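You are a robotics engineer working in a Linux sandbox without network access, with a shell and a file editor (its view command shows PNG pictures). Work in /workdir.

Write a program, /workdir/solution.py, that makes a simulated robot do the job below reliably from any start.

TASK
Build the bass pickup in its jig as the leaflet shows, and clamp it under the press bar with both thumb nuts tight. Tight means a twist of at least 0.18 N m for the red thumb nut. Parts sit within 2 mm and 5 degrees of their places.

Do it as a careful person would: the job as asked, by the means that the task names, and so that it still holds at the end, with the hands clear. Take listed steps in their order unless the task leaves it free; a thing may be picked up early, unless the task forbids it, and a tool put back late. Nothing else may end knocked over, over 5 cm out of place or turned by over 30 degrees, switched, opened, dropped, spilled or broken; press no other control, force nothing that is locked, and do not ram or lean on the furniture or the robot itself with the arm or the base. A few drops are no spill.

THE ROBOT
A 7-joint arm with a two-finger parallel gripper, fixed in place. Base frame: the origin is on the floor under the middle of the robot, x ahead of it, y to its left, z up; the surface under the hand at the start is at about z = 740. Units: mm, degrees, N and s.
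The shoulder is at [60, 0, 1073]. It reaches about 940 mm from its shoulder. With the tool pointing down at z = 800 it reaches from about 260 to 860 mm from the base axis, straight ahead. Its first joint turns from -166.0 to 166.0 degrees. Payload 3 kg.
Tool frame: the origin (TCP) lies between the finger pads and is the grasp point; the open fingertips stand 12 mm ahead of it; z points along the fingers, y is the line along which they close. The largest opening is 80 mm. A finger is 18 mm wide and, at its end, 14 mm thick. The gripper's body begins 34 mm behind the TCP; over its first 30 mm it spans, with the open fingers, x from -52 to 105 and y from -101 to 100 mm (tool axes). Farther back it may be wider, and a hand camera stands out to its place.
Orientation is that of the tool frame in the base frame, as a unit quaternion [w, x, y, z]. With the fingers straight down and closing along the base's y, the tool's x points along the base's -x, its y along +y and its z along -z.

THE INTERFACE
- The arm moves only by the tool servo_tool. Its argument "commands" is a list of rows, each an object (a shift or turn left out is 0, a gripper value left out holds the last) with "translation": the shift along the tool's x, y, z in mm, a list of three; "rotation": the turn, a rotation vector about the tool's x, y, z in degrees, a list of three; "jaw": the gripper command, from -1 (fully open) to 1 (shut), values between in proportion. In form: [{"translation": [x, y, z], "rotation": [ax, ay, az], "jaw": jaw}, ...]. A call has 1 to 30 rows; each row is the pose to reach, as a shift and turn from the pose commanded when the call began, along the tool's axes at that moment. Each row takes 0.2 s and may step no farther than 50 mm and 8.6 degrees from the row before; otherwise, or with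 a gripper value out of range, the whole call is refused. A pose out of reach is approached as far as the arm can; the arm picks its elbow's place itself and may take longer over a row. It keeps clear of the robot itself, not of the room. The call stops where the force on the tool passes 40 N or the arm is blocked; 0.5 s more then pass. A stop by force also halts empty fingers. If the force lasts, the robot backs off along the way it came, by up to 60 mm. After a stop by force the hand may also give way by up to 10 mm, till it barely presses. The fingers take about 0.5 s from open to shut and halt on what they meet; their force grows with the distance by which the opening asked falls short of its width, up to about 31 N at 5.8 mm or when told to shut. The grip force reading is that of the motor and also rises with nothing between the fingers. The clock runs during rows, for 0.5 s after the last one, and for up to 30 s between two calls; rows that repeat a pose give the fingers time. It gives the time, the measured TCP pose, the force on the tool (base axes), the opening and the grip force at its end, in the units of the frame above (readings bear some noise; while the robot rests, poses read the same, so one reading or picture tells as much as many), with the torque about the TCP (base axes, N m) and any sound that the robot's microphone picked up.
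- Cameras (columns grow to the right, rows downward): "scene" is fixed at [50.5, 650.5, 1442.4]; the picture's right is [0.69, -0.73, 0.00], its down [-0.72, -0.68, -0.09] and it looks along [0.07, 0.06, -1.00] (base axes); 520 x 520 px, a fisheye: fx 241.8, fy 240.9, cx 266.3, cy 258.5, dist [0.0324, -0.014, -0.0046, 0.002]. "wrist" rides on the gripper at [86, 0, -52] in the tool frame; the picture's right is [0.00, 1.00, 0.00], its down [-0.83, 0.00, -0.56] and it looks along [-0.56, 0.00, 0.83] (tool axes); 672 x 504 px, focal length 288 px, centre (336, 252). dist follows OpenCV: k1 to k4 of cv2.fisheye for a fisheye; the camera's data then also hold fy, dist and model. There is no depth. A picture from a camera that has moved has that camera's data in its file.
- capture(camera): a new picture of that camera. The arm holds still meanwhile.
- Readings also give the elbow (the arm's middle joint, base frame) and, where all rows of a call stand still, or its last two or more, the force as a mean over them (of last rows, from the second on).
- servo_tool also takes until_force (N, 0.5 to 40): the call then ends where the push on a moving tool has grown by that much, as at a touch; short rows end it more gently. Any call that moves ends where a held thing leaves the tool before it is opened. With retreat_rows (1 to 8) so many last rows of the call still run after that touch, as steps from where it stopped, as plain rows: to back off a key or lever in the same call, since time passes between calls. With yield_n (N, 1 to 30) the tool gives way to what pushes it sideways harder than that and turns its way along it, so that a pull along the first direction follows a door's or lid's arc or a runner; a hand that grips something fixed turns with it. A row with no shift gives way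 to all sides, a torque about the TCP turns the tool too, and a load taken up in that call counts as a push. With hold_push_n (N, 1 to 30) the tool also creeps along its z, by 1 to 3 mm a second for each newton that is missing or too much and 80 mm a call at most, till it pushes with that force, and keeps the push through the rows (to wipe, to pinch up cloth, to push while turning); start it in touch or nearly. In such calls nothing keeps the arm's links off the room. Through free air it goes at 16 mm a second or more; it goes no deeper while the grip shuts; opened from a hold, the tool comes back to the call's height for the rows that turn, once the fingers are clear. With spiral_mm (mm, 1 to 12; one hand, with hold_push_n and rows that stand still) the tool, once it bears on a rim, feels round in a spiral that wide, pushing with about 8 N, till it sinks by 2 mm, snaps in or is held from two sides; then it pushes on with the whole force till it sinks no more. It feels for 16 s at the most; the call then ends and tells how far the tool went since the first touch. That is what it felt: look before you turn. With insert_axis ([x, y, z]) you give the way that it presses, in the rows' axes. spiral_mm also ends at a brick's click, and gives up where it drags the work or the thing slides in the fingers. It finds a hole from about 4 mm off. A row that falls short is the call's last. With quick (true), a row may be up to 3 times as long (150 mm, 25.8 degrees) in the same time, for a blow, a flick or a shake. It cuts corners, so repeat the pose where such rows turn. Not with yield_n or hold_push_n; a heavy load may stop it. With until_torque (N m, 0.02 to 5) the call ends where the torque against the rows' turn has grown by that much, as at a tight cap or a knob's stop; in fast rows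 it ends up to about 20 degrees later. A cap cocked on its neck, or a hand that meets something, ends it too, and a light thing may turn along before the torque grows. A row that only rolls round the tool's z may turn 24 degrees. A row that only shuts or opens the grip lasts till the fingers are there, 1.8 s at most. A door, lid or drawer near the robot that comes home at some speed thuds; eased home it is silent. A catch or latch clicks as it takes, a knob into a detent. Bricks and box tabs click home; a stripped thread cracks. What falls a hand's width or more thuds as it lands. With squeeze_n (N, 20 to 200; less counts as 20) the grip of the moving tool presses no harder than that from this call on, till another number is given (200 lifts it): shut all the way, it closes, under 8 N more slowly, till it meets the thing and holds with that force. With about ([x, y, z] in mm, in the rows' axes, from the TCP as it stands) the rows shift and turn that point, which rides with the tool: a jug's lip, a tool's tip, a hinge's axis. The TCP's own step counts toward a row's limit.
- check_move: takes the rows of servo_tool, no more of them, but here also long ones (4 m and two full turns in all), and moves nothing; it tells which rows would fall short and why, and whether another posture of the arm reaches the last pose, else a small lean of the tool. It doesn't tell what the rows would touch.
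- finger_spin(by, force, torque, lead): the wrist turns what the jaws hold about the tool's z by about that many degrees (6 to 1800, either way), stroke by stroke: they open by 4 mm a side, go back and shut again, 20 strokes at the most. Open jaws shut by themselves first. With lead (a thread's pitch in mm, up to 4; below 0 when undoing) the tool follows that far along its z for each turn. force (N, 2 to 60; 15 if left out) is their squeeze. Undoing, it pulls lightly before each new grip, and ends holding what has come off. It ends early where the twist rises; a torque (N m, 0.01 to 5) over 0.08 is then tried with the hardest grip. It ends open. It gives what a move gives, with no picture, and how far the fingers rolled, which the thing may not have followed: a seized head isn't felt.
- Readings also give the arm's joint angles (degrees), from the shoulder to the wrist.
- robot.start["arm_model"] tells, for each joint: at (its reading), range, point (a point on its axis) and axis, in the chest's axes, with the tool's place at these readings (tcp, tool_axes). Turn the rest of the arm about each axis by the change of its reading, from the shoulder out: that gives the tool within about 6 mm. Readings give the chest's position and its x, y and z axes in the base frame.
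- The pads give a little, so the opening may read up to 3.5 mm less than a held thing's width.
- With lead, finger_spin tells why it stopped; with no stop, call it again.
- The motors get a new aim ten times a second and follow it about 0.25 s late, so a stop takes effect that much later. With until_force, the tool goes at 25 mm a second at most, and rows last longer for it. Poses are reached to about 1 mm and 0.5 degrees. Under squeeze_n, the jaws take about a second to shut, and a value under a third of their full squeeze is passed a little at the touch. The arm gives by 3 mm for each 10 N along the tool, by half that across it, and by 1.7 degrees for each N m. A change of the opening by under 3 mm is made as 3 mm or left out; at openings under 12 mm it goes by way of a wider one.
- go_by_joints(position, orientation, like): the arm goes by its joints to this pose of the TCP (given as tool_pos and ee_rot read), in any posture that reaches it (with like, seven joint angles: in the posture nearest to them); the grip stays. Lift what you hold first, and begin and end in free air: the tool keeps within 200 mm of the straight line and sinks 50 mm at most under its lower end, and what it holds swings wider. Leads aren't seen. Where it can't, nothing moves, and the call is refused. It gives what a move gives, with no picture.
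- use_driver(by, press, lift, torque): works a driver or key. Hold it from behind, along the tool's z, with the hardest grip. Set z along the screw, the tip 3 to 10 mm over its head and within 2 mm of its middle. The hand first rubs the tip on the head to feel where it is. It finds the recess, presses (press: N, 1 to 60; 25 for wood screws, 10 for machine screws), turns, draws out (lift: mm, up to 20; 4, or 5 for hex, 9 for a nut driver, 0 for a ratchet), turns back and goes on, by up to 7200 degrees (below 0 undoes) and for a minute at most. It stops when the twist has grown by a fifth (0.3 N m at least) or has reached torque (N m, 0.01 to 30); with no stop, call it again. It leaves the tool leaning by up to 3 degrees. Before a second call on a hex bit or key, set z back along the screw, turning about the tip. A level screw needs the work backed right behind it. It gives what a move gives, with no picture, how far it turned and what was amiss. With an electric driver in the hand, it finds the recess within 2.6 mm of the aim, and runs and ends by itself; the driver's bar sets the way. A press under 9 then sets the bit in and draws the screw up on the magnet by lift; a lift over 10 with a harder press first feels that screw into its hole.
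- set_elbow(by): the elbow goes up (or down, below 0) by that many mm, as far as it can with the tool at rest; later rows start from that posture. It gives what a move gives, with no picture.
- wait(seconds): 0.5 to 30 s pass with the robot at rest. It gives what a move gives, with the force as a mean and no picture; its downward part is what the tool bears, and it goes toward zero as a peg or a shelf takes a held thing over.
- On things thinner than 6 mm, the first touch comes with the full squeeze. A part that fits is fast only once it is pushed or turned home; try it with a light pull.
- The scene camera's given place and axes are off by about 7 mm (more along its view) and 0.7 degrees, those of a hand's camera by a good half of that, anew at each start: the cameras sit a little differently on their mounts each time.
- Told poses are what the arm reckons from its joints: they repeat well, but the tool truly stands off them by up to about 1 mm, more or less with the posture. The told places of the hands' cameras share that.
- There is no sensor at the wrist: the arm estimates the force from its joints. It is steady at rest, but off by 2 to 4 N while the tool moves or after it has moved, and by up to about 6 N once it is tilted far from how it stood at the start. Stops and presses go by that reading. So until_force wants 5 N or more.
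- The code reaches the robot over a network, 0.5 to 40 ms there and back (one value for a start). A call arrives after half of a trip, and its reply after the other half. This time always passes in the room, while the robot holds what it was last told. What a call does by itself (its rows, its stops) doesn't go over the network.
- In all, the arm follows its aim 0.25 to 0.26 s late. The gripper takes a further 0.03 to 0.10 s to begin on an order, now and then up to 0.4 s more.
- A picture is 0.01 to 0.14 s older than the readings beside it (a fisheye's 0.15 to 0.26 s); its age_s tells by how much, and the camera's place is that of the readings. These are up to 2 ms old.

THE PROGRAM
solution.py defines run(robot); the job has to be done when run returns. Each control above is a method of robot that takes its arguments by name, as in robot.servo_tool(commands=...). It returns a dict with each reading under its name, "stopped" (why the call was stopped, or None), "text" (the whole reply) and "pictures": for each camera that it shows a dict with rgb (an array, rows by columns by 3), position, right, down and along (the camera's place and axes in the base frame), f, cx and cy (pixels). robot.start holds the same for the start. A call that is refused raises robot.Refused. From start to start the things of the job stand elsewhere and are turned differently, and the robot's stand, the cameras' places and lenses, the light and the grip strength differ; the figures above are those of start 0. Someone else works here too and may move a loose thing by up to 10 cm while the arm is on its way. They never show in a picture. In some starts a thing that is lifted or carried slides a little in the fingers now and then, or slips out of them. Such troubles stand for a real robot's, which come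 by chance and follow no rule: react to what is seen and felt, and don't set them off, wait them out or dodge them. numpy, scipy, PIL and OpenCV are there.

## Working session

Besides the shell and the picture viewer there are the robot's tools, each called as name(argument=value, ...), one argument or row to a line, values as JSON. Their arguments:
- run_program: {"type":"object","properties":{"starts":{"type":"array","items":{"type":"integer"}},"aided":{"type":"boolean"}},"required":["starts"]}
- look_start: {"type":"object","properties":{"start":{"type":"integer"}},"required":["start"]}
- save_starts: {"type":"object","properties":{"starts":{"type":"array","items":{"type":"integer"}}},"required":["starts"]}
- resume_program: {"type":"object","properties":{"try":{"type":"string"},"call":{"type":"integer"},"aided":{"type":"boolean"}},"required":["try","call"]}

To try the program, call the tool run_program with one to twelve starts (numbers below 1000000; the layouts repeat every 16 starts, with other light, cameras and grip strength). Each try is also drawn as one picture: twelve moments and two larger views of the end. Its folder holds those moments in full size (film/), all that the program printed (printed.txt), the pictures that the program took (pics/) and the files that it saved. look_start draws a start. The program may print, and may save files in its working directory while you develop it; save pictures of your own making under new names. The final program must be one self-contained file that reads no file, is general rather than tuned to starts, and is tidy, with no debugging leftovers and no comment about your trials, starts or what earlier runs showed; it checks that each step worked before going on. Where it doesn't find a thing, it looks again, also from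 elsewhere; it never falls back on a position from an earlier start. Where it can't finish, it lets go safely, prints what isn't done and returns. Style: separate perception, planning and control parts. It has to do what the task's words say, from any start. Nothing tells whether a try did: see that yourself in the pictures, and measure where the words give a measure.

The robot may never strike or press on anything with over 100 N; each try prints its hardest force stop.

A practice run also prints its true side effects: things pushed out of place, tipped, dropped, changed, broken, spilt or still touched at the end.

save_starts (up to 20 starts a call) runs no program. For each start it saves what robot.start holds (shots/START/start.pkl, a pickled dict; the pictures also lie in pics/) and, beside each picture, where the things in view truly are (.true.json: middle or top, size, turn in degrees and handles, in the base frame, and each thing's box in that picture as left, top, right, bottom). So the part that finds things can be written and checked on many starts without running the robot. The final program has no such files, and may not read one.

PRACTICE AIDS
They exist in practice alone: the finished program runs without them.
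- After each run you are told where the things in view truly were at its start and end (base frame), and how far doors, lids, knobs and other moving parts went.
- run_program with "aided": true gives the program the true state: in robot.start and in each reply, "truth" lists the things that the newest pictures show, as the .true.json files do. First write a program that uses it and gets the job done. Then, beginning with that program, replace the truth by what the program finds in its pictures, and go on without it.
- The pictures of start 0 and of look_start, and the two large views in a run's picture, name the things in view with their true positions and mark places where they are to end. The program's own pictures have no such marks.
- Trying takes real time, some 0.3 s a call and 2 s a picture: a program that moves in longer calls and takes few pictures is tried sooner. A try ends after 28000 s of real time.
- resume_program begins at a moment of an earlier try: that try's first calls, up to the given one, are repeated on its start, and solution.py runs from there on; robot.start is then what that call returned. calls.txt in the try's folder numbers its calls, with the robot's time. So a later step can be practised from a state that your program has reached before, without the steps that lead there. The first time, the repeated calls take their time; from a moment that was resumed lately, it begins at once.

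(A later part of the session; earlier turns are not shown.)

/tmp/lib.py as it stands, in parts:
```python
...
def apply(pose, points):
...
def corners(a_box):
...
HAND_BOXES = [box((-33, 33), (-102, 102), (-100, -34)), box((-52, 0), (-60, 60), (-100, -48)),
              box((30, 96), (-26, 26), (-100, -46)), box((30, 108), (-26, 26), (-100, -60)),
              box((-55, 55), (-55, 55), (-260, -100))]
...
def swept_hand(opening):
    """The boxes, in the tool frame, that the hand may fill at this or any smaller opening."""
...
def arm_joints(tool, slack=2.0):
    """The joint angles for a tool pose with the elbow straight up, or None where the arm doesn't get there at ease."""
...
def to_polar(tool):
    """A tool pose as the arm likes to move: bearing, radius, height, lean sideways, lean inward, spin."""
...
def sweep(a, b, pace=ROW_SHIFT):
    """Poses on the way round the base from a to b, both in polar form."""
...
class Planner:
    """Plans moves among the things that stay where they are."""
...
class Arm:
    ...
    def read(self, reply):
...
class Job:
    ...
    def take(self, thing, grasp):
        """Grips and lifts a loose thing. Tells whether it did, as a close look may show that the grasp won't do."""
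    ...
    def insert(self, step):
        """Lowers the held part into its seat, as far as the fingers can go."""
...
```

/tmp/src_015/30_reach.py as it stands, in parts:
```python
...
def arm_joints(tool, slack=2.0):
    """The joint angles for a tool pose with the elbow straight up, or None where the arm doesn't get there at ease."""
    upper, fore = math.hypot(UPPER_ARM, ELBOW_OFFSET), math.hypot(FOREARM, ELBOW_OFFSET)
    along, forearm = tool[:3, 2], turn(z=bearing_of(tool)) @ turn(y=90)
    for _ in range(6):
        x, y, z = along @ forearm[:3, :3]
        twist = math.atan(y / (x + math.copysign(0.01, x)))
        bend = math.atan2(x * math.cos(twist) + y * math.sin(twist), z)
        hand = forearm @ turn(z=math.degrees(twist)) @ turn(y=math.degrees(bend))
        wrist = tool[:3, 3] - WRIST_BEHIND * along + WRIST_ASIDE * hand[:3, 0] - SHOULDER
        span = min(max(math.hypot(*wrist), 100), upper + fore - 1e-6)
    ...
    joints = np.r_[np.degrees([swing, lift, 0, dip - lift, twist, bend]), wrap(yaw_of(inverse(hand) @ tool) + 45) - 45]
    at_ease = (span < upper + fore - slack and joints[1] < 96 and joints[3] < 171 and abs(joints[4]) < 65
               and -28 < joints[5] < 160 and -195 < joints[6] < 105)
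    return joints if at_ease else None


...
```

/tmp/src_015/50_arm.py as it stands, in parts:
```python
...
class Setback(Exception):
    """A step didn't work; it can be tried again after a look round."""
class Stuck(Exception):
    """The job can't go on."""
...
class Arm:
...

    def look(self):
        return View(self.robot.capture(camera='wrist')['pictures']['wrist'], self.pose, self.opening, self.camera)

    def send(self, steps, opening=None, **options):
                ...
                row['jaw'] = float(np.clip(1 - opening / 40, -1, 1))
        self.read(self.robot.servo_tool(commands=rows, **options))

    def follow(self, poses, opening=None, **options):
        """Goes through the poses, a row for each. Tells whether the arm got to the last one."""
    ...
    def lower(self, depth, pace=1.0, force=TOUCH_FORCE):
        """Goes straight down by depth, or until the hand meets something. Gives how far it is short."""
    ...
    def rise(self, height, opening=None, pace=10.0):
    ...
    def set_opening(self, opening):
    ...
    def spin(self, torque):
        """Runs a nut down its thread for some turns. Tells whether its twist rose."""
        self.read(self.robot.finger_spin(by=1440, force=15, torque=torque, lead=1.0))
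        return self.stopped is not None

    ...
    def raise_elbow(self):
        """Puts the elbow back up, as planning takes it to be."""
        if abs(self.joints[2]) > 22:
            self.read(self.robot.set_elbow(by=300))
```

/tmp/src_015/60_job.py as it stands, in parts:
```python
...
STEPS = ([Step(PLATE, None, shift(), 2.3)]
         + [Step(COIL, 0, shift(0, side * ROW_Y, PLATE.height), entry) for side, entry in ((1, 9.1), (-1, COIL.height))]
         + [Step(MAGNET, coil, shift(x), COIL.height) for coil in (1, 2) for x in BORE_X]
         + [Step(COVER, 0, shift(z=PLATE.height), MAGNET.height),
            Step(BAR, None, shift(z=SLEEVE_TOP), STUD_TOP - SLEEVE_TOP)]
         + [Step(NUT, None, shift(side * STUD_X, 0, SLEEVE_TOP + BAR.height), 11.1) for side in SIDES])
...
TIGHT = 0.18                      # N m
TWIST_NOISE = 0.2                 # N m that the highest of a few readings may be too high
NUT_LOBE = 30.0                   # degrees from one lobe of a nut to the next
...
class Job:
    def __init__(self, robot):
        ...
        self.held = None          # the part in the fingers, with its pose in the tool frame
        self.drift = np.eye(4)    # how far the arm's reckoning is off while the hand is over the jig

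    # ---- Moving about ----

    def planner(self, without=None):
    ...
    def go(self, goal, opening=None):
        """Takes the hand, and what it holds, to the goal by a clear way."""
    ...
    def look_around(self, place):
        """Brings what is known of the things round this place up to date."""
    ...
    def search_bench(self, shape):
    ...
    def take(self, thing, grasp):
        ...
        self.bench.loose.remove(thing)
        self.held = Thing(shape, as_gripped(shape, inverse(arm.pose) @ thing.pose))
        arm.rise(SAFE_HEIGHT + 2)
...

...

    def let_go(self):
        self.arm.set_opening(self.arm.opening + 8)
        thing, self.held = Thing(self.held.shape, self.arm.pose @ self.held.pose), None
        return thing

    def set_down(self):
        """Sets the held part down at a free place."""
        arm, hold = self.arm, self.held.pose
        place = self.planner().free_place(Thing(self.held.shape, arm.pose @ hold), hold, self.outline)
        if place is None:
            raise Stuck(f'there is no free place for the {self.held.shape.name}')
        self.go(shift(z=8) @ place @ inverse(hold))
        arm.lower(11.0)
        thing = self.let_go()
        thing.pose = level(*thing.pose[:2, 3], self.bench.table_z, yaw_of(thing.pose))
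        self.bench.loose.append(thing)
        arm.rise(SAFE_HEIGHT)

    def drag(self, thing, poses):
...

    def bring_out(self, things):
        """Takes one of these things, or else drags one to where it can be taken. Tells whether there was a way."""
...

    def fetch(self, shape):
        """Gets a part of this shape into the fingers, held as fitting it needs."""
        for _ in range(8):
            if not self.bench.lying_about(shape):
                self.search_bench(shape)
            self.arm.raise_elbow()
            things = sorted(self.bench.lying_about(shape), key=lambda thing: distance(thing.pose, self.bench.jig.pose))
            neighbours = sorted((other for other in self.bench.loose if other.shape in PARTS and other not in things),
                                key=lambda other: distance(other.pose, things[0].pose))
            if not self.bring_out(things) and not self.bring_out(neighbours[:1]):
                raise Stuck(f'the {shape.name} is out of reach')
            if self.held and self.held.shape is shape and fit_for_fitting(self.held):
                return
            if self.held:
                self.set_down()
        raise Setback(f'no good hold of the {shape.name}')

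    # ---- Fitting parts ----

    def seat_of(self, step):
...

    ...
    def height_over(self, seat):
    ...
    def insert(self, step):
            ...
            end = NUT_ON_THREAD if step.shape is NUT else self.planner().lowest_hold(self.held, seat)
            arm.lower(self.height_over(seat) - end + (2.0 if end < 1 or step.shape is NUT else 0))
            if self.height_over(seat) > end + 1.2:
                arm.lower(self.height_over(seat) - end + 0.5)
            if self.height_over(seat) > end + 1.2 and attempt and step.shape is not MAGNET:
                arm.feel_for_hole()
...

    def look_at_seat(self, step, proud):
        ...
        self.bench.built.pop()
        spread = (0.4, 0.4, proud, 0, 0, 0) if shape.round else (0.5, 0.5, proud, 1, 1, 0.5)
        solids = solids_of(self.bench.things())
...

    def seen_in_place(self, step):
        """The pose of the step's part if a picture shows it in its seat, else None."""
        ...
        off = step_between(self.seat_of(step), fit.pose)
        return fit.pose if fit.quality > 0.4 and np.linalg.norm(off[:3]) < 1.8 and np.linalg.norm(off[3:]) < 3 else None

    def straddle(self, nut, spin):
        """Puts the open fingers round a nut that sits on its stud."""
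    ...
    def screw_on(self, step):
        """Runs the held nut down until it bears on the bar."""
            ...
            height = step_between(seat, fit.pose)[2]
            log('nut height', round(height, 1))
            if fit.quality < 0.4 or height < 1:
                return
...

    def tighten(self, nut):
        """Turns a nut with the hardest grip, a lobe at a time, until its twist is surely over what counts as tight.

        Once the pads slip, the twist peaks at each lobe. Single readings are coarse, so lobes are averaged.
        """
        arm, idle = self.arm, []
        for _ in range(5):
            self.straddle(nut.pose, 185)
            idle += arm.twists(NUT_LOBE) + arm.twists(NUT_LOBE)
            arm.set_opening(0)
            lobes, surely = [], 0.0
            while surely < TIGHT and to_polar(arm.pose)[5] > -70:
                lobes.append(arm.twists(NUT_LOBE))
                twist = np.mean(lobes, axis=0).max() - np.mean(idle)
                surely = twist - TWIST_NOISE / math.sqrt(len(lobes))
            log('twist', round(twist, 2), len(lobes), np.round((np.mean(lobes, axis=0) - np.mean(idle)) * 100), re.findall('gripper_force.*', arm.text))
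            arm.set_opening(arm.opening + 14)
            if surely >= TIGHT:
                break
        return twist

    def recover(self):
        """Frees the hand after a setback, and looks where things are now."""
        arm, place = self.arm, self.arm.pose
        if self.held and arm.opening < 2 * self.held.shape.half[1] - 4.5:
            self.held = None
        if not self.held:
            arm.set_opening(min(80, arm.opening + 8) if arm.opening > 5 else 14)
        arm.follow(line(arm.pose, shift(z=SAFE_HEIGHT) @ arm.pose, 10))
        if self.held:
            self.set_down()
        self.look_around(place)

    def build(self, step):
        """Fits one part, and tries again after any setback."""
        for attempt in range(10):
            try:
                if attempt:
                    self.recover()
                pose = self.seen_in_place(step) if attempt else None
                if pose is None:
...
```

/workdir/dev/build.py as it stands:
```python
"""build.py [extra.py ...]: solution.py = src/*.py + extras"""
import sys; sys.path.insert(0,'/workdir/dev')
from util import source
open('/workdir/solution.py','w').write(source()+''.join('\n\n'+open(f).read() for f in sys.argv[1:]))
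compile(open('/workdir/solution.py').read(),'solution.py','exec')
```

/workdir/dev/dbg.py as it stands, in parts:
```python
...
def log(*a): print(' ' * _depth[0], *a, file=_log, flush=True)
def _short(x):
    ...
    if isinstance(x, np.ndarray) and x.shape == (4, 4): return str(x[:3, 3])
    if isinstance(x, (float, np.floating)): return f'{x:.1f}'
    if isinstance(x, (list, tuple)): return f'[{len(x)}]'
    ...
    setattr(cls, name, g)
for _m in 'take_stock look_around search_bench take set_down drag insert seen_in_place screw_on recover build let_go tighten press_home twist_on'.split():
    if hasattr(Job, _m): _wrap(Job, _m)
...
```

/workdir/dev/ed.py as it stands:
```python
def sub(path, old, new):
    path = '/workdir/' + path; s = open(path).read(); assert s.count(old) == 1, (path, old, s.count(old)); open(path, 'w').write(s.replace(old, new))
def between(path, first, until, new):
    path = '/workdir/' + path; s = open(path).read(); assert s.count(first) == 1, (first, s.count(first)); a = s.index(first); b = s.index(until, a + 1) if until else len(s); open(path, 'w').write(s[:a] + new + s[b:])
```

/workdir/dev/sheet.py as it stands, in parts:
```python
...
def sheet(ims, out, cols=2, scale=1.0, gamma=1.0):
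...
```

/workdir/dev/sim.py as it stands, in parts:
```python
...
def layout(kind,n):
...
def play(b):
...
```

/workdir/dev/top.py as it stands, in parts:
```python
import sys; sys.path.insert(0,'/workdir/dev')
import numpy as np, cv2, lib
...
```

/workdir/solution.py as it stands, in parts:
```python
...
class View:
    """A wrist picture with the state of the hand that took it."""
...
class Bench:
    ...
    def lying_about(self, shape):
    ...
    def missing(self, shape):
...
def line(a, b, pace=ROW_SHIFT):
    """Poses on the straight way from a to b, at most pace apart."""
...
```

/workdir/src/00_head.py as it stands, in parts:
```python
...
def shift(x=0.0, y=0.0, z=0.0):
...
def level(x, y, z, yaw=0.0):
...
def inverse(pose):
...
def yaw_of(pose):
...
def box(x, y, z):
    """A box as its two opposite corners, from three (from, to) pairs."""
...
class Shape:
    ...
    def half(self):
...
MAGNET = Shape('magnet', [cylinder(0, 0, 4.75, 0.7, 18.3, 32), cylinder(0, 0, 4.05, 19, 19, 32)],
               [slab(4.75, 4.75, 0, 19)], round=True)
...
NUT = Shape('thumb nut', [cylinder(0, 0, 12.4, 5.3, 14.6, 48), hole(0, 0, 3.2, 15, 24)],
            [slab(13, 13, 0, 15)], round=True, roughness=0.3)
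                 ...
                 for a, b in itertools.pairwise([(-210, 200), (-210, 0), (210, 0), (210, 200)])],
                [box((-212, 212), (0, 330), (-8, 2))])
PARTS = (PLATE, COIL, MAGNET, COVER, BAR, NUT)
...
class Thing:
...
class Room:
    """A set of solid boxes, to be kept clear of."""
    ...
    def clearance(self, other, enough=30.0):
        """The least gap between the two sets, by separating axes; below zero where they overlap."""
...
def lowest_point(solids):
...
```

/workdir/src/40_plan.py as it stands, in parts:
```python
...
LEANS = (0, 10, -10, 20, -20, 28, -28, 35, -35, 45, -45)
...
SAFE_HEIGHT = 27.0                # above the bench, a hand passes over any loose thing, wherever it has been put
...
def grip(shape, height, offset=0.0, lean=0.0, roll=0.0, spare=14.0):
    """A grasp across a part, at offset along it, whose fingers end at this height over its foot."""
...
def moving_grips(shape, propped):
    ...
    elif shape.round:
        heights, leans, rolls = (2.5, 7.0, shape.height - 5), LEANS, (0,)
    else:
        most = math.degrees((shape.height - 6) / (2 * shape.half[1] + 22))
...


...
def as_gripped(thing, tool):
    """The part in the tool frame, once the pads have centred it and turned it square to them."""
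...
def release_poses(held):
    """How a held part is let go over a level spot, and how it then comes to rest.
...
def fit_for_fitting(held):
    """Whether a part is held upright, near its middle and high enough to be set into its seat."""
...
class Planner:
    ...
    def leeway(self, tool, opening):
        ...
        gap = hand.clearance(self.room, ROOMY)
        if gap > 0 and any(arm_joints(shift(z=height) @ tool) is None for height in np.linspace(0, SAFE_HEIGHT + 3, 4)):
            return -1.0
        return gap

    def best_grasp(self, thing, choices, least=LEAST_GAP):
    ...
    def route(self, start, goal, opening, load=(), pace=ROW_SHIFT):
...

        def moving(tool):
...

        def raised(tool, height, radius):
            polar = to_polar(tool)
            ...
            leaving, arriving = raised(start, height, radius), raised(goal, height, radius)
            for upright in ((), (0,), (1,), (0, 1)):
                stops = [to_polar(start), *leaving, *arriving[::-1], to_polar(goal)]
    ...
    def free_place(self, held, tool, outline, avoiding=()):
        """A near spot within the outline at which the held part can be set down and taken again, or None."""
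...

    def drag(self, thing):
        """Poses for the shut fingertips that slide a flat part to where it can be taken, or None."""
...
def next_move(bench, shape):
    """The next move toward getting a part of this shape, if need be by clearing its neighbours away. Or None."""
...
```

```bash
cd /workdir; cat > /tmp/e3.py <<'E'
import sys; sys.path.insert(0,'/workdir/dev')
from ed import *
H='src/00_head.py'; P='src/40_plan.py'
between(P,"        def raised(tool, height, radius):","            for upright in",'''        def raised(tool, height, radius, aside):
            polar = to_polar(tool)
            polar[2] += max(0, self.table_z + height - lowest_point(moving(tool)))
            return [polar, np.r_[polar[0] + aside * (polar[1] > radius), min(polar[1], radius), polar[2:]]]

        def free(tool):
            hand = Room(moving(tool))
            return hand.lowest.min() > self.table_z + SAFE_HEIGHT - 4 and hand.clearance(self.room) > least

        for (least, aside), radius, height in itertools.product(((5, 0), (1.2, -8), (1.2, 8)), (math.inf, 760, 700, 600, 500),
                                                                (SAFE_HEIGHT + 2, 45, 75, 130)):
            leaving, arriving = raised(start, height, radius, aside), raised(goal, height, radius, aside)
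''')
sub(P,"""        if gap > 0 and any(arm_joints(shift(z=height) @ tool) is None for height in np.linspace(0, SAFE_HEIGHT + 3, 4)):
            return -1.0
        return gap
""","""        column = (shift(z=height) @ tool for height in np.linspace(0, SAFE_HEIGHT + 3, 4))
        return gap if gap > 0 and -105 < to_polar(tool)[5] < 195 and all(arm_joints(pose) is not None for pose in column) else -1.0
""")
E
python3 /tmp/e3.py; export OMP_NUM_THREADS=1; (timeout 500 python3 dev/sim.py fallen 0 120 > /tmp/s1.txt 2>&1 &) ; python3 dev/sim.py shuffled 44,82,120,130; timeout 480 python3 dev/sim.py shuffled 140 300 > /tmp/s2.txt 2>&1; head -12 /tmp/s1.txt; for f in /tmp/s1.txt /tmp/s2.txt; do echo; grep -c ok $f; grep 'BAD\|\*' $f; tail -1 $f; done
```

```text
44 12 BAD 8s move base; move coil; move magn; NOROUTE to pres
82 2 BAD 7s NOROUTE to magn
120 8 ok  2s move coil; move coil
130 2 BAD 9s move coil; drag coil 80 1s; NOROUTE to magn
0 0 BAD 4s move coil; move magn_; NOROUTE place magn_
1 1 ok  2s 
2 2 BAD 2s move magn_; move magn_; STUCK magnet r725 0s
3 3 BAD 2s move coil; move magn_; move thum*; STUCK magnet r645 0s
4 4 ok  3s move coil; move magn
5 5 ok  4s move coil; move coil; move magn; move magn; move magn; move magn; move magn_; move magn_; move thum
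6 6 BAD 4s move magn; move magn_; move magn_; move magn_; NOROUTE place magn_
7 7 BAD 4s move coil; move magn_; move magn_; move magn_; move magn_; move magn_; move magn_; move thum*; move pres*; STUCK magnet r736 0s
8 8 BAD 3s move coil; move magn_; move magn_; move thum*; STUCK magnet r569 0s
9 9 ok  3s move magn_; move magn_; move magn_; move cove
10 10 ok  5s move magn_; move magn_; move magn_; move magn_; move magn_; move magn_
11 11 ok  4s move magn_; move magn_; move magn_; move magn_; move magn_

73
0 0 BAD 4s move coil; move magn_; NOROUTE place magn_
2 2 BAD 2s move magn_; move magn_; STUCK magnet r725 0s
3 3 BAD 2s move coil; move magn_; move thum*; STUCK magnet r645 0s
6 6 BAD 4s move magn; move magn_; move magn_; move magn_; NOROUTE place magn_
7 7 BAD 4s move coil; move magn_; move magn_; move magn_; move magn_; move magn_; move magn_; move thum*; move pres*; STUCK magnet r736 0s
8 8 BAD 3s move coil; move magn_; move magn_; move thum*; STUCK magnet r569 0s
13 13 BAD 2s move magn_; move magn_; move magn_; move magn_; move magn_; move magn_; move thum*; STUCK magnet r713 0s
18 2 BAD 2s move coil; move magn_; move magn_; move thum*; STUCK magnet r605 0s
21 5 BAD 4s move coil; NOROUTE place magn_
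22 6 BAD 3s move coil; move magn_; move magn_; NOROUTE to magn
26 10 BAD 6s move magn_; NOROUTE to magn_
29 13 BAD 2s move coil; move magn_; move magn_; STUCK magnet r818 0s
34 2 BAD 2s move base; move magn; STUCK magnet r672 0s
35 3 BAD 3s move coil; move coil; move magn_; NOROUTE place magn_
36 4 BAD 12s drag coil 24 10s; move coil; move magn_; move cove*; STUCK magnet r730 0s
37 5 BAD 3s move magn_; move magn; move magn_; move magn_; move magn_; move magn_; move magn; move thum*; move thum*; STUCK magnet r873 0s
40 8 BAD 8s drag coil 40 1s; drag coil 24 4s; move coil; move magn_; move magn_; NOROUTE to magn
41 9 BAD 4s move coil; move pres*; STUCK magnet r858 1s
44 12 BAD 7s move base; move coil; move magn_; move magn_; move magn_; move magn_; NOROUTE to pres
46 14 BAD 4s move coil; move magn_; move magn_; move magn; move magn; move pres*; move thum*; STUCK magnet r845 0s
50 2 BAD 5s move magn_; NOROUTE place magn_
51 3 BAD 4s drag base 112 1s; move coil; move coil; move magn_; move magn_; move magn_; NOROUTE to magn
52 4 BAD 4s move coil; move magn; move magn_; NOROUTE to magn_
56 8 BAD 2s move coil; move magn_; move magn_; move magn_; move magn_; move magn_; move thum*; STUCK magnet r782 0s
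67 3 BAD 5s move coil; NOROUTE to magn_
71 7 BAD 8s move magn_; move magn_; move magn_; move magn_; move magn_; move magn_; NOROUTE to magn_
75 11 BAD 3s move coil; move magn_; move magn_; move magn_; move magn_; STUCK magnet r681 0s
77 13 BAD 6s move coil; move magn_; move magn; move magn_; NOROUTE place magn_
78 14 BAD 4s move magn; move magn_; move magn_; move magn; move pres*; move thum*; move thum*; STUCK magnet r744 0s
81 1 BAD 3s move magn_; NOROUTE place magn_
83 3 BAD 6s move magn_; move magn_; move magn_; NOROUTE place magn_
90 10 BAD 2s move coil; move magn_; move magn_; move magn_; move magn_; move thum*; STUCK magnet r695 0s
91 11 BAD 5s move coil; move magn_; move magn_; NOROUTE place magn_
94 14 BAD 5s move coil; move coil; move magn_; move magn_; move magn_; move magn_; move magn; move thum*; move pres*; STUCK magnet r835 0s
95 15 BAD 3s move coil; NOROUTE place magn_
97 1 BAD 3s move coil; move coil; move magn_; move magn_; move magn_; move magn_; move magn_; STUCK magnet r495 0s
98 2 BAD 2s move magn_; move magn_; move thum*; move thum*; STUCK magnet r710 0s
99 3 BAD 2s drag base 64 0s; move magn_; move pres*; STUCK magnet r861 0s
101 5 BAD 2s move magn; move magn; STUCK magnet r842 0s
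102 6 BAD 2s move thum*; STUCK magnet r765 0s
103 7 BAD 7s move coil; move coil; move magn; move magn; move magn_; NOROUTE to magn_
111 15 BAD 4s move coil; move magn_; NOROUTE place magn_
112 0 BAD 2s drag base 104 0s; move magn_; move magn_; STUCK magnet r741 0s
116 4 BAD 3s drag base 96 1s; move coil; move magn; move thum*; move thum*; STUCK magnet r738 0s
116 4 BAD 3s drag base 96 1s; move coil; move magn; move thum*; move thum*; STUCK magnet r738 0s

143
144 0 BAD 6s drag coil 64 1s; move magn; move pres*; STUCK magnet r864 1s
145 1 ok  4s drag base 64 1s; move coil; move pres*; move magn
226 2 BAD 5s move pres*; move thum*; STUCK magnet r867 1s
258 2 BAD 5s move pres*; move thum*; STUCK magnet r860 1s
274 2 BAD 2s NOROUTE place coil
286 14 ok  3s move thum
```

```bash
cd /workdir; export OMP_NUM_THREADS=1; cat > dev/t22.py <<'E'
import sys; sys.path.insert(0,'dev')
from sim import *
_r=m.Planner.route; ims=[]
def route(self,start,goal,opening,load=(),*a,**k):
    r=_r(self,start,goal,opening,load,*a,**k)
    if r is None:
        print('start',to_polar(start),arm_joints(start,0.5),'\ngoal',to_polar(goal),arm_joints(goal,0.5),''.join('fT'[arm_joints(shift(z=h)@goal,0.5) is not None] for h in range(-27,60,4)))
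        way=sweep(to_polar(shift(z=20)@start),to_polar(shift(z=20)@goal),30)
        print(''.join('fT'[arm_joints(t,0.5) is not None] for t in way),[round(Room([(t,b) for b in swept_hand(opening)]).clearance(self.room)) for t in way])
        ims.append(top(self.things,[(cv2.convexHull(apply(t,corners(b))[:,:2].astype(np.float32))[:,0][[0,1,2,3,-1,0]],c) for t,c in ((start,(0,255,0)),(goal,(0,0,255))) for b in HAND_BOXES[:4]+swept_hand(opening)[:1]],centre=goal[:2,3],half=250,scale=0.8))
    return r
m.Planner.route=route
for a in sys.argv[1:]:
    kind,ns=a.split(':')
    for n in map(int,ns.split(',')): print(n,play(layout(kind,n))[1][-1:])
cv2.imwrite('view/a.png',sheet(ims,4) if 0 else np.vstack([np.hstack((ims+[ims[0]*0]*4)[k:k+4]) for k in range(0,len(ims),4)]))
E
python3 dev/t22.py shuffled:44,82,130,274 fallen:0,6,22,26
```

```text
start [ 19. 618. 823.   0.  -0.  71.] [ 19.  33.   0. 112.   0.  36. -71.] 
goal [ -5. 861. 783.  -5. -27. -11.] [ -5.  74.   0.  51. -11.  28.  20.] TTTTTTTTTTTTTTTTTTTTTT
TTTTTTTTTTTTTTTTTTT [30, 30, 30, 30, 30, 30, 27, 19, 12, 5, -6, -13, -19, -12, -19, -35, -42, -28, -13]
44 ['NOROUTE to pres']
start [ 19. 619. 823.   0.  -0.  71.] [ 19.  33.   0. 112.   0.  36. -71.] 
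goal [ -2. 854. 784.  -3. -20.  -9.] [-2. 77.  0. 43. -5. 41. 12.] TTTTTTTTTTTTTTTTTTTTTT
TTTTTTTTTTTTTTTTT [30, 30, 30, 30, 30, 26, 14, 3, -5, -6, -19, -18, -23, -33, -45, -42, -25]
82 ['NOROUTE to magn']
start [ 19. 619. 823.   0.  -0.  71.] [ 19.  33.   0. 112.   0.  36. -71.] 
goal [ -2. 864. 784.  -1. -28.  -3.] [-2. 75.  0. 50. -3. 27.  5.] TTTTTTTTTTTTTTTTTTTTTT
TTTTTTTTTTTTTTTTTT [30, 30, 30, 30, 30, 30, 19, 8, -2, -6, -16, -20, -18, -23, -34, -46, -42, -24]
130 ['NOROUTE to magn']
start [ 15. 504. 788.  -2. -10.  80.] [ 12.  24.   0. 141. -19.   4. -62.] 
goal [ 14. 494. 767.   3. -10. 106.] None TTTTTffTTTTTTTTTTTTTTT
TTTTT [30, 30, 30, 30, 30]
274 ['NOROUTE place coil']
start [ 26. 509. 784. -49.  -3.  94.] [ 39.  33.   0. 123. -63.  57. -29.] 
goal [ 27. 512. 767.  17. -26.  33.] [ 10.  38.   0. 136. -58. -27.  10.] ffffTTTTTTTTTfffffffff
TTTTTffffTfTTTTTTT [30, 30, 30, 30, 30, 30, 30, 30, 30, 30, 30, 30, 30, 30, 30, 30, 30, 30]
0 ['NOROUTE place magn_']
start [ -1. 520. 784.  49.   1. -89.] [-13.  35.   0. 120.  58.  59.  30.] 
goal [  0. 513. 767. -16. -27. -30.] [ 16.  37.   0. 137.  53. -27.  -8.] fffffTTTTTTTTTTTTfffff
TTTTTTTTffTTTTTTTT [30, 30, 30, 30, 30, 30, 30, 30, 30, 30, 30, 30, 30, 30, 30, 30, 30, 30]
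6 ['NOROUTE place magn_']
start [ 29. 539. 787. -15. -27. -29.] [ 45.  36.   0. 132.  62. -24. -20.] 
goal [ 28. 546. 790.   0.  -0.  77.] [ 28.  28.   0. 127.   0.  25. -77.] TTTTTTTTTTTTTTTTTTTTTT
ffffTTTfTTTTTTTTTTT [30, 30, 30, 30, 30, 30, 30, 30, 30, 30, 30, 30, 30, 30, 30, 30, 30, 30, 30]
22 ['NOROUTE to magn']
start [ 10. 594. 823.   0.  -0.  80.] [ 10.  29.   0. 118.   0.  33. -80.] 
goal [-23. 785. 782.   6. -49. 187.] [ -28.   62.    0.   88.  -27.  -21. -163.] TTTTTTTTTTTTTTTTTTTTTT
TTTTTTTTTfTfTfTTTT [30, 23, 19, 25, 30, 30, 30, 30, 30, 30, 30, 30, 30, 30, 30, 30, 30, 30]
26 ['NOROUTE to magn_']
```

View /workdir/view/a.png

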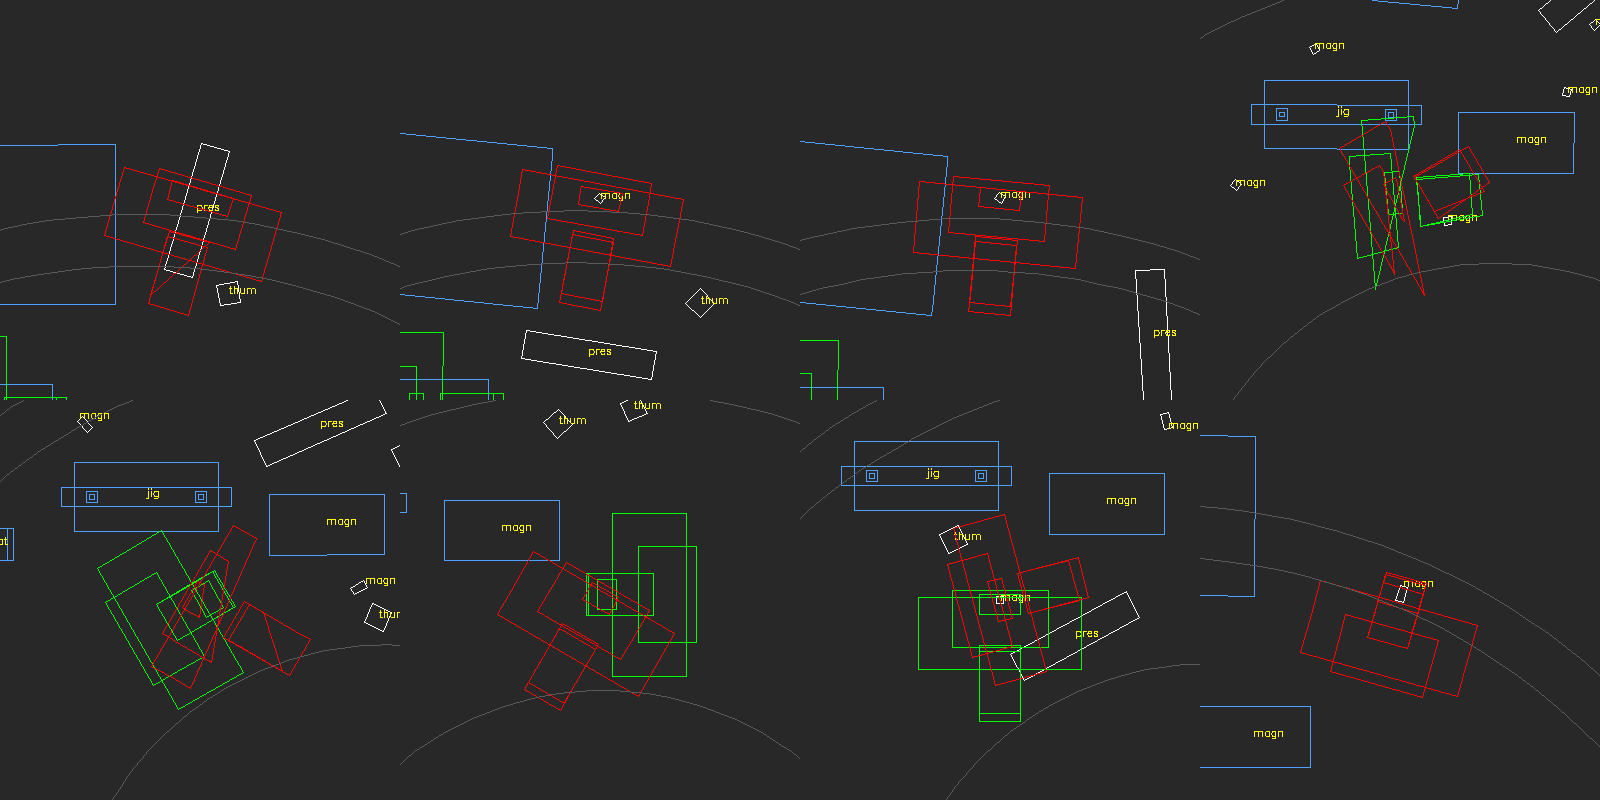

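```bash
cd /workdir; cat > /tmp/e4.py <<'E'
import sys; sys.path.insert(0,'/workdir/dev')
from ed import *
H='src/00_head.py'; P='src/40_plan.py'; R='src/30_reach.py'
sub(H,"[box((-212, 212), (0, 330), (-8, 2))])","[box((-212, 212), (0, 330), (-150, 2))])")
sub(R,"twist = math.atan(y / (x + math.copysign(0.01, x)))","twist = math.atan(x * y / (x * x + 0.02))")
sub(R,"""abs(joints[4]) < 65
               and -28""","""hand[:3, 2] @ along > 0.97
               and -28""")
E
python3 /tmp/e4.py; export OMP_NUM_THREADS=1; (timeout 500 python3 dev/sim.py fallen 0 120 > /tmp/s1.txt 2>&1 &) ; python3 dev/sim.py shuffled 44,82,120,130,274,144,226,258; timeout 420 python3 dev/sim.py shuffled 300 460 > /tmp/s2.txt 2>&1; for f in /tmp/s1.txt /tmp/s2.txt; do echo; grep -c ok $f; grep 'BAD' $f | sed 's/BAD.*;//'; tail -1 $f; done
```

```text
44 12 ok  5s move base; move coil; move magn; drag pres 160 1s
82 2 BAD 4s move thum*; move pres*; STUCK magnet r856 1s
120 8 ok  2s move coil; move coil
130 2 BAD 4s move coil; drag coil 80 1s; STUCK magnet r867 1s
274 2 ok  3s move coil
144 0 BAD 6s drag coil 64 1s; move magn; move pres*; STUCK magnet r864 1s
226 2 BAD 5s move pres*; move thum*; STUCK magnet r867 1s
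258 2 BAD 4s move pres*; move thum*; STUCK magnet r860 1s

85
0 0  STUCK magnet r783 0s
2 2  STUCK magnet r725 0s
3 3  STUCK magnet r645 0s
7 7  STUCK magnet r736 0s
8 8  STUCK magnet r569 0s
13 13  STUCK magnet r713 0s
18 2  STUCK magnet r605 0s
21 5  STUCK magnet r820 0s
29 13  STUCK magnet r818 0s
34 2  STUCK magnet r672 0s
36 4  STUCK magnet r730 0s
37 5  STUCK magnet r873 0s
41 9  STUCK magnet r858 1s
46 14  STUCK magnet r845 0s
50 2  STUCK magnet r724 0s
52 4  STUCK magnet r740 0s
56 8  STUCK magnet r782 0s
67 3  STUCK magnet r485 0s
71 7  NOROUTE to magn_
75 11  STUCK magnet r681 0s
78 14  STUCK magnet r744 0s
90 10  STUCK magnet r695 0s
94 14  STUCK magnet r835 0s
97 1  STUCK magnet r495 0s
98 2  STUCK magnet r710 0s
99 3  STUCK magnet r861 0s
101 5  STUCK magnet r842 0s
102 6  STUCK magnet r765 0s
112 0  STUCK magnet r741 0s
113 1 ok  3s move coil; move magn_; move magn_; move magn_; move magn_; move magn_; move magn_; move magn_

121
306 2  STUCK magnet r849 1s
421 5 ok  4s move magn; drag pres 16 1s; move pres; move thum
```

```bash
cd /workdir; for r in runs/013* runs/015*; do python3 - $r <<'E'
import sys,re
L=open(sys.argv[1]+'/log.txt').read().split('\n'); ctx=''
for i,l in enumerate(L):
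    s=l.strip()
    if s.startswith(('take(','insert(')): ctx=s[:30]; k=0
    m=re.match(r'fit fit_hold v(\d+) ([a-z ]+) q([\d.]+) s[\d.]+ \[(.*)\]',s)
    if m:
        v=[float(x) for x in m.group(4).split()]; q=float(m.group(3))
        if (abs(v[2])>1.0 or abs(v[4])>3 or abs(v[0])>2 or q<0.45) and m.group(2)!='magnet' and '_start30' not in sys.argv[1]: print(sys.argv[1][5:],ctx,s[13:])
        elif m.group(2)=='magnet' and q<0.45: print(sys.argv[1][5:],ctx,s[13:])
E
done | head -60
```

```text
015_start22 take(magnet@[794.3 333.2 740.1 v82 magnet q0.43 s0.51 [ 0.4  0.   0.2 -0.3 -0.7 -0. ]
015_start22 insert(cover) #305 v94 cover q0.35 s0.95 [-3.   0.2 -0.9 -0.   1.4 -0.3]
015_start22 insert(cover) #305 v94 cover q0.87 s0.94 [ 0.2  0.  -3.1  0.2 -0.1 -0.3]
015_start22 insert(cover) #305 v94 cover q0.87 s0.94 [ 2.1  0.  -2.9  0.1 -8.  -0.3]
015_start22 insert(cover) #305 v94 cover q0.87 s0.94 [-1.8  0.  -3.   0.2  7.8 -0.3]
015_start26 take(magnet@[ 829.7 -164.1  74 v85 magnet q0.42 s0.53 [ 0.4  0.1 -0.3 -0.1  2.9  0. ]
015_start28 insert(cover) #292 v93 cover q0.92 s0.94 [ 0.1 -0.  -2.3 -0.1 -0.2 -0. ]
015_start28 insert(cover) #292 v93 cover q0.92 s0.94 [ 2.1 -0.  -2.1 -0.1 -8.2 -0. ]
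015_start28 insert(cover) #292 v93 cover q0.92 s0.94 [-1.9  0.  -2.3 -0.   7.8 -0. ]
```

```bash
cd /workdir; cat > /tmp/e5.py <<'E'
import sys; sys.path.insert(0,'/workdir/dev')
from ed import *
H='src/00_head.py'; P='src/40_plan.py'; J='src/60_job.py'
sub(P,"""        heights, leans, rolls = (2.5, 7.0, shape.height - 5), LEANS, (0,)
""","""        heights, leans, rolls = (2.5, 7.0, shape.height - 5), LEANS, (0, -24, 24) if shape is MAGNET else (0,)
""")
sub(J,"self.held = Thing(shape, as_gripped(shape, inverse(arm.pose) @ thing.pose))","self.held = as_gripped(thing, arm.pose)")
between(J,"    def let_go(self):","    def drag(self",'''    def let_go(self):
        self.arm.set_opening(self.arm.opening + 8)
        self.held = None

    def set_down(self, avoiding=()):
        """Sets the held part down at a free place, away from the things to avoid."""
        arm, held = self.arm, self.held
        spot = self.planner().free_place(held, arm.pose, self.outline, avoiding)
        if spot is None:
            raise Stuck(f'there is no free place for the {held.shape.name}')
        released, resting = release_poses(held)
        self.go(shift(z=8) @ spot @ released @ inverse(held.pose))
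        arm.lower(11.0)
        self.let_go()
        self.bench.loose.append(Thing(held.shape, level(*spot[:2, 3], self.bench.table_z, yaw_of(spot)) @ resting))
        arm.rise(SAFE_HEIGHT)

''')
between(J,"    def bring_out(self","    # ---- Fitting parts",'''    def fetch(self, shape):
        """Gets a part of this shape into the fingers, held as fitting it needs."""
        for _ in range(10):
            if not self.bench.lying_about(shape):
                self.search_bench(shape)
            self.arm.raise_elbow()
            move = next_move(self.bench, shape)
            if move is None:
                self.look_around(self.bench.lying_about(shape)[0].pose)
                raise Setback(f'the {shape.name} is out of reach')
            if move.grasp is None:
                self.drag(move.thing, move.poses)
            elif self.take(move.thing, move.grasp):
                if self.held.shape is shape and fit_for_fitting(self.held):
                    return
                self.set_down(avoiding=[] if self.held.shape is shape else self.bench.lying_about(shape))
        raise Setback(f'there is no good hold of the {shape.name}')

''')
sub(J,"""            arm.lower(self.height_over(seat) - end + (2.0""","""            if end > step.entry - 2:
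                raise Setback(f'the {step.shape.name} has slid too far in the fingers')
            arm.lower(self.height_over(seat) - end + (2.0""")
sub(J,"end + 1.2 and attempt and step.shape is not MAGNET:","end + 1.2 and attempt in (1, 4) and step.shape is not MAGNET:")
sub(J,"else (0.5, 0.5, proud, 1, 1, 0.5)","else (0.5, 0.5, proud, 1, 1, 1)")
sub(J,"""        return fit.pose if fit.quality > 0.4 and np.linalg.norm(off[:3]) < 1.8 and np.linalg.norm(off[3:]) < 3 else None
""","""        clear = fit.quality > (0.42 if step.shape.round else 0.6)
        return fit.pose if clear and np.linalg.norm(off[:3]) < 1.8 and np.linalg.norm(off[3:]) < 3 else None
""")
sub(J,"            log('nut height', round(height, 1))\n","")
between(J,"    def tighten(self, nut):",None,'''    def tighten(self, nut):
        """Turns a nut with the hardest grip, a lobe at a time, until its twist is surely over what counts as tight.

        Once the pads slip, the twist peaks at each lobe. Single readings are coarse, so lobes are averaged.
        """
        arm, idle, twists = self.arm, [], []
        for _ in range(5):
            self.straddle(nut.pose, 185)
            idle += arm.twists(NUT_LOBE) + arm.twists(NUT_LOBE)
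            arm.set_opening(0)
            lobes, surely = [], 0.0
            while surely < TIGHT and to_polar(arm.pose)[5] > -70:
                lobes.append(arm.twists(NUT_LOBE))
                twist = np.mean(lobes, axis=0).max() - np.mean(idle)
                surely = twist - TWIST_NOISE / math.sqrt(len(lobes))
            twists.append(twist)
            arm.set_opening(arm.opening + 14)
            if surely >= TIGHT:
                return twist
        if max(twists) < TIGHT:
            raise Setback(f'the thumb nut takes a twist of only {max(twists):.2f} N m')
        return max(twists)

    def fit(self, step):
        """Fits one part and sees that it is in its place."""
        pose = self.seen_in_place(step) if self.bench.missing(step.shape) else None
        if pose is None:
            self.fetch(step.shape)
            self.insert(step)
            if step.shape is NUT:
                self.screw_on(step)
            else:
                self.let_go()
            pose = self.seen_in_place(step)
        if pose is None:
            raise Setback(f'the {step.shape.name} is not seen in its place')
        self.bench.built.append(Thing(step.shape, pose))

    # ---- The whole job ----

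    def free_hand(self):
        """Lifts the hand clear after a setback, and sets down what it still holds."""
        arm = self.arm
        if self.held and arm.opening < 2 * self.held.shape.half[1] - 4.5:
            self.held = None
        if not self.held:
            arm.set_opening(min(80, arm.opening + 8) if arm.opening > 5 else 14)
        arm.follow(line(arm.pose, shift(z=SAFE_HEIGHT) @ arm.pose, 10))
        if self.held:
            self.set_down()

    def recover(self):
        place = self.arm.pose
        self.free_hand()
        if self.outline is not None:
            self.look_around(place)

    def persist(self, action, *arguments, attempts=6):
        """Does something, and tries it again after each setback."""
        for attempt in range(1, attempts + 1):
            try:
                if attempt > 1:
                    self.recover()
                return action(*arguments)
            except Setback as setback:
                if attempt == attempts:
                    raise Stuck(setback) from None
                print(f'Trying again: {setback}.')

    def carry_out(self):
        self.persist(self.take_stock, attempts=3)
        for step in STEPS:
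            self.persist(self.fit, step)
            self.to_do.pop(0)
        for nut in self.bench.built[-2:]:
            print(f'A thumb nut is tight at about {self.persist(self.tighten, nut, attempts=2):.2f} N m.')
            self.to_do.pop(0)

    def withdraw(self):
        """Leaves the hand empty and clear of the work. What it can't carry away, it lets go right under it."""
        try:
            self.free_hand()
        except (Setback, Stuck):
            if self.held:
                self.arm.lower(self.arm.pose[2, 3] - self.bench.table_z, 2.0)
                self.let_go()
        self.arm.follow(line(self.arm.pose, shift(z=70) @ self.arm.pose, 15))


def run(robot):
    job = Job(robot)
    try:
        job.carry_out()
        print('The pickup is built and clamped.')
    except Stuck as stuck:
        print(f'Stopped: {stuck}. Not done: {", ".join(job.to_do)}.')
    job.withdraw()
''')
sub(J,"""is off while the hand is over the jig
""","""is off while the hand is over the jig
        self.to_do = [f'fit a {step.shape.name}' for step in STEPS] + ['tighten a thumb nut'] * 2
""")
A='src/50_arm.py'
sub(A,"""    def look(self):
        return View(self.robot.capture(camera='wrist')""","""    def call(self, control, **arguments):
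        try:
            return getattr(self.robot, control)(**arguments)
        except self.robot.Refused as refusal:
            raise Setback(f'the robot refused a call ({refusal})') from None

    def look(self):
        return View(self.call('capture', camera='wrist')""")
sub(A,"self.robot.servo_tool(commands=rows","self.call('servo_tool', commands=rows")
sub(A,"self.robot.finger_spin(by=","self.call('finger_spin', by=")
sub(A,"self.robot.set_elbow(by=","self.call('set_elbow', by=")
sub('dev/dbg.py',"recover build let_go tighten press_home twist_on","recover fit tighten withdraw find_astray")
sub('dev/dbg.py',"if isinstance(x, (float, np.floating)): return f'{x:.1f}'","if isinstance(x, (float, np.floating)): return f'{x:.2f}' if abs(x) < 1 else f'{x:.1f}'")
E
python3 /tmp/e5.py; python3 dev/build.py dev/dbg.py; export OMP_NUM_THREADS=1; python3 dev/sim.py shuffled 82,130,144,226,258,306;  python3 dev/sim.py real 0 16; python3 -m pyflakes solution.py 2>&1 | head
```

```text
82 2 ok  4s move magn; move cove
130 2 ok  4s move coil; drag coil 80 1s; move magn
144 0 ok  8s drag coil 64 1s; move magn; move pres*; move magn
226 2 ok  5s move pres*; move magn
258 2 ok  3s move magn
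306 2 BAD 4s move pres*; STUCK magnet r849 1s
0 0 ok  4s drag base 88 1s; move magn
1 1 ok  2s move pres
2 2 ok  3s move base; move coil; move cove; move pres
3 3 ok  2s move coil; move magn; move cove
4 4 ok  4s drag coil 16 1s; move coil; move magn; move cove
5 5 ok  3s move magn; move thum
6 6 ok  3s move coil; move magn; move cove
7 7 ok  4s move coil; move magn; move magn; drag pres 48 1s
8 8 ok  3s move coil
9 9 ok  4s move base; move coil; drag cove 120 2s
10 10 ok  3s move coil; move magn
11 11 ok  3s drag base 64 1s
12 12 ok  3s drag base 32 0s; move coil; move coil; drag pres 104 1s
13 13 ok  2s move coil; move cove
14 14 ok  4s move base; move magn; move magn; move cove; move thum
15 15 ok  2s 
python3.13: No module named pyflakes
```

```bash
cd /workdir; python3 - <<'E'
import sys; sys.path.insert(0,'/workdir/dev')
from ed import *
between('src/40_plan.py',"    choices = [(abs(x) / (1 if","               for height, x,","""    choices = [((abs(x) + abs(roll) * 2.7) / (1 if shape.round else 8) + abs(lean) / 4 + (14 - spare) / 2 + height / 8,
                grip(shape, height, x, lean, roll, spare))
""")
E
python3 dev/build.py dev/dbg.py; python3 dev/sim.py real 13,29
```

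```text
13 13 ok  3s move coil; move cove
29 13 ok  17s drag coil 16 15s; move coil; move cove
```

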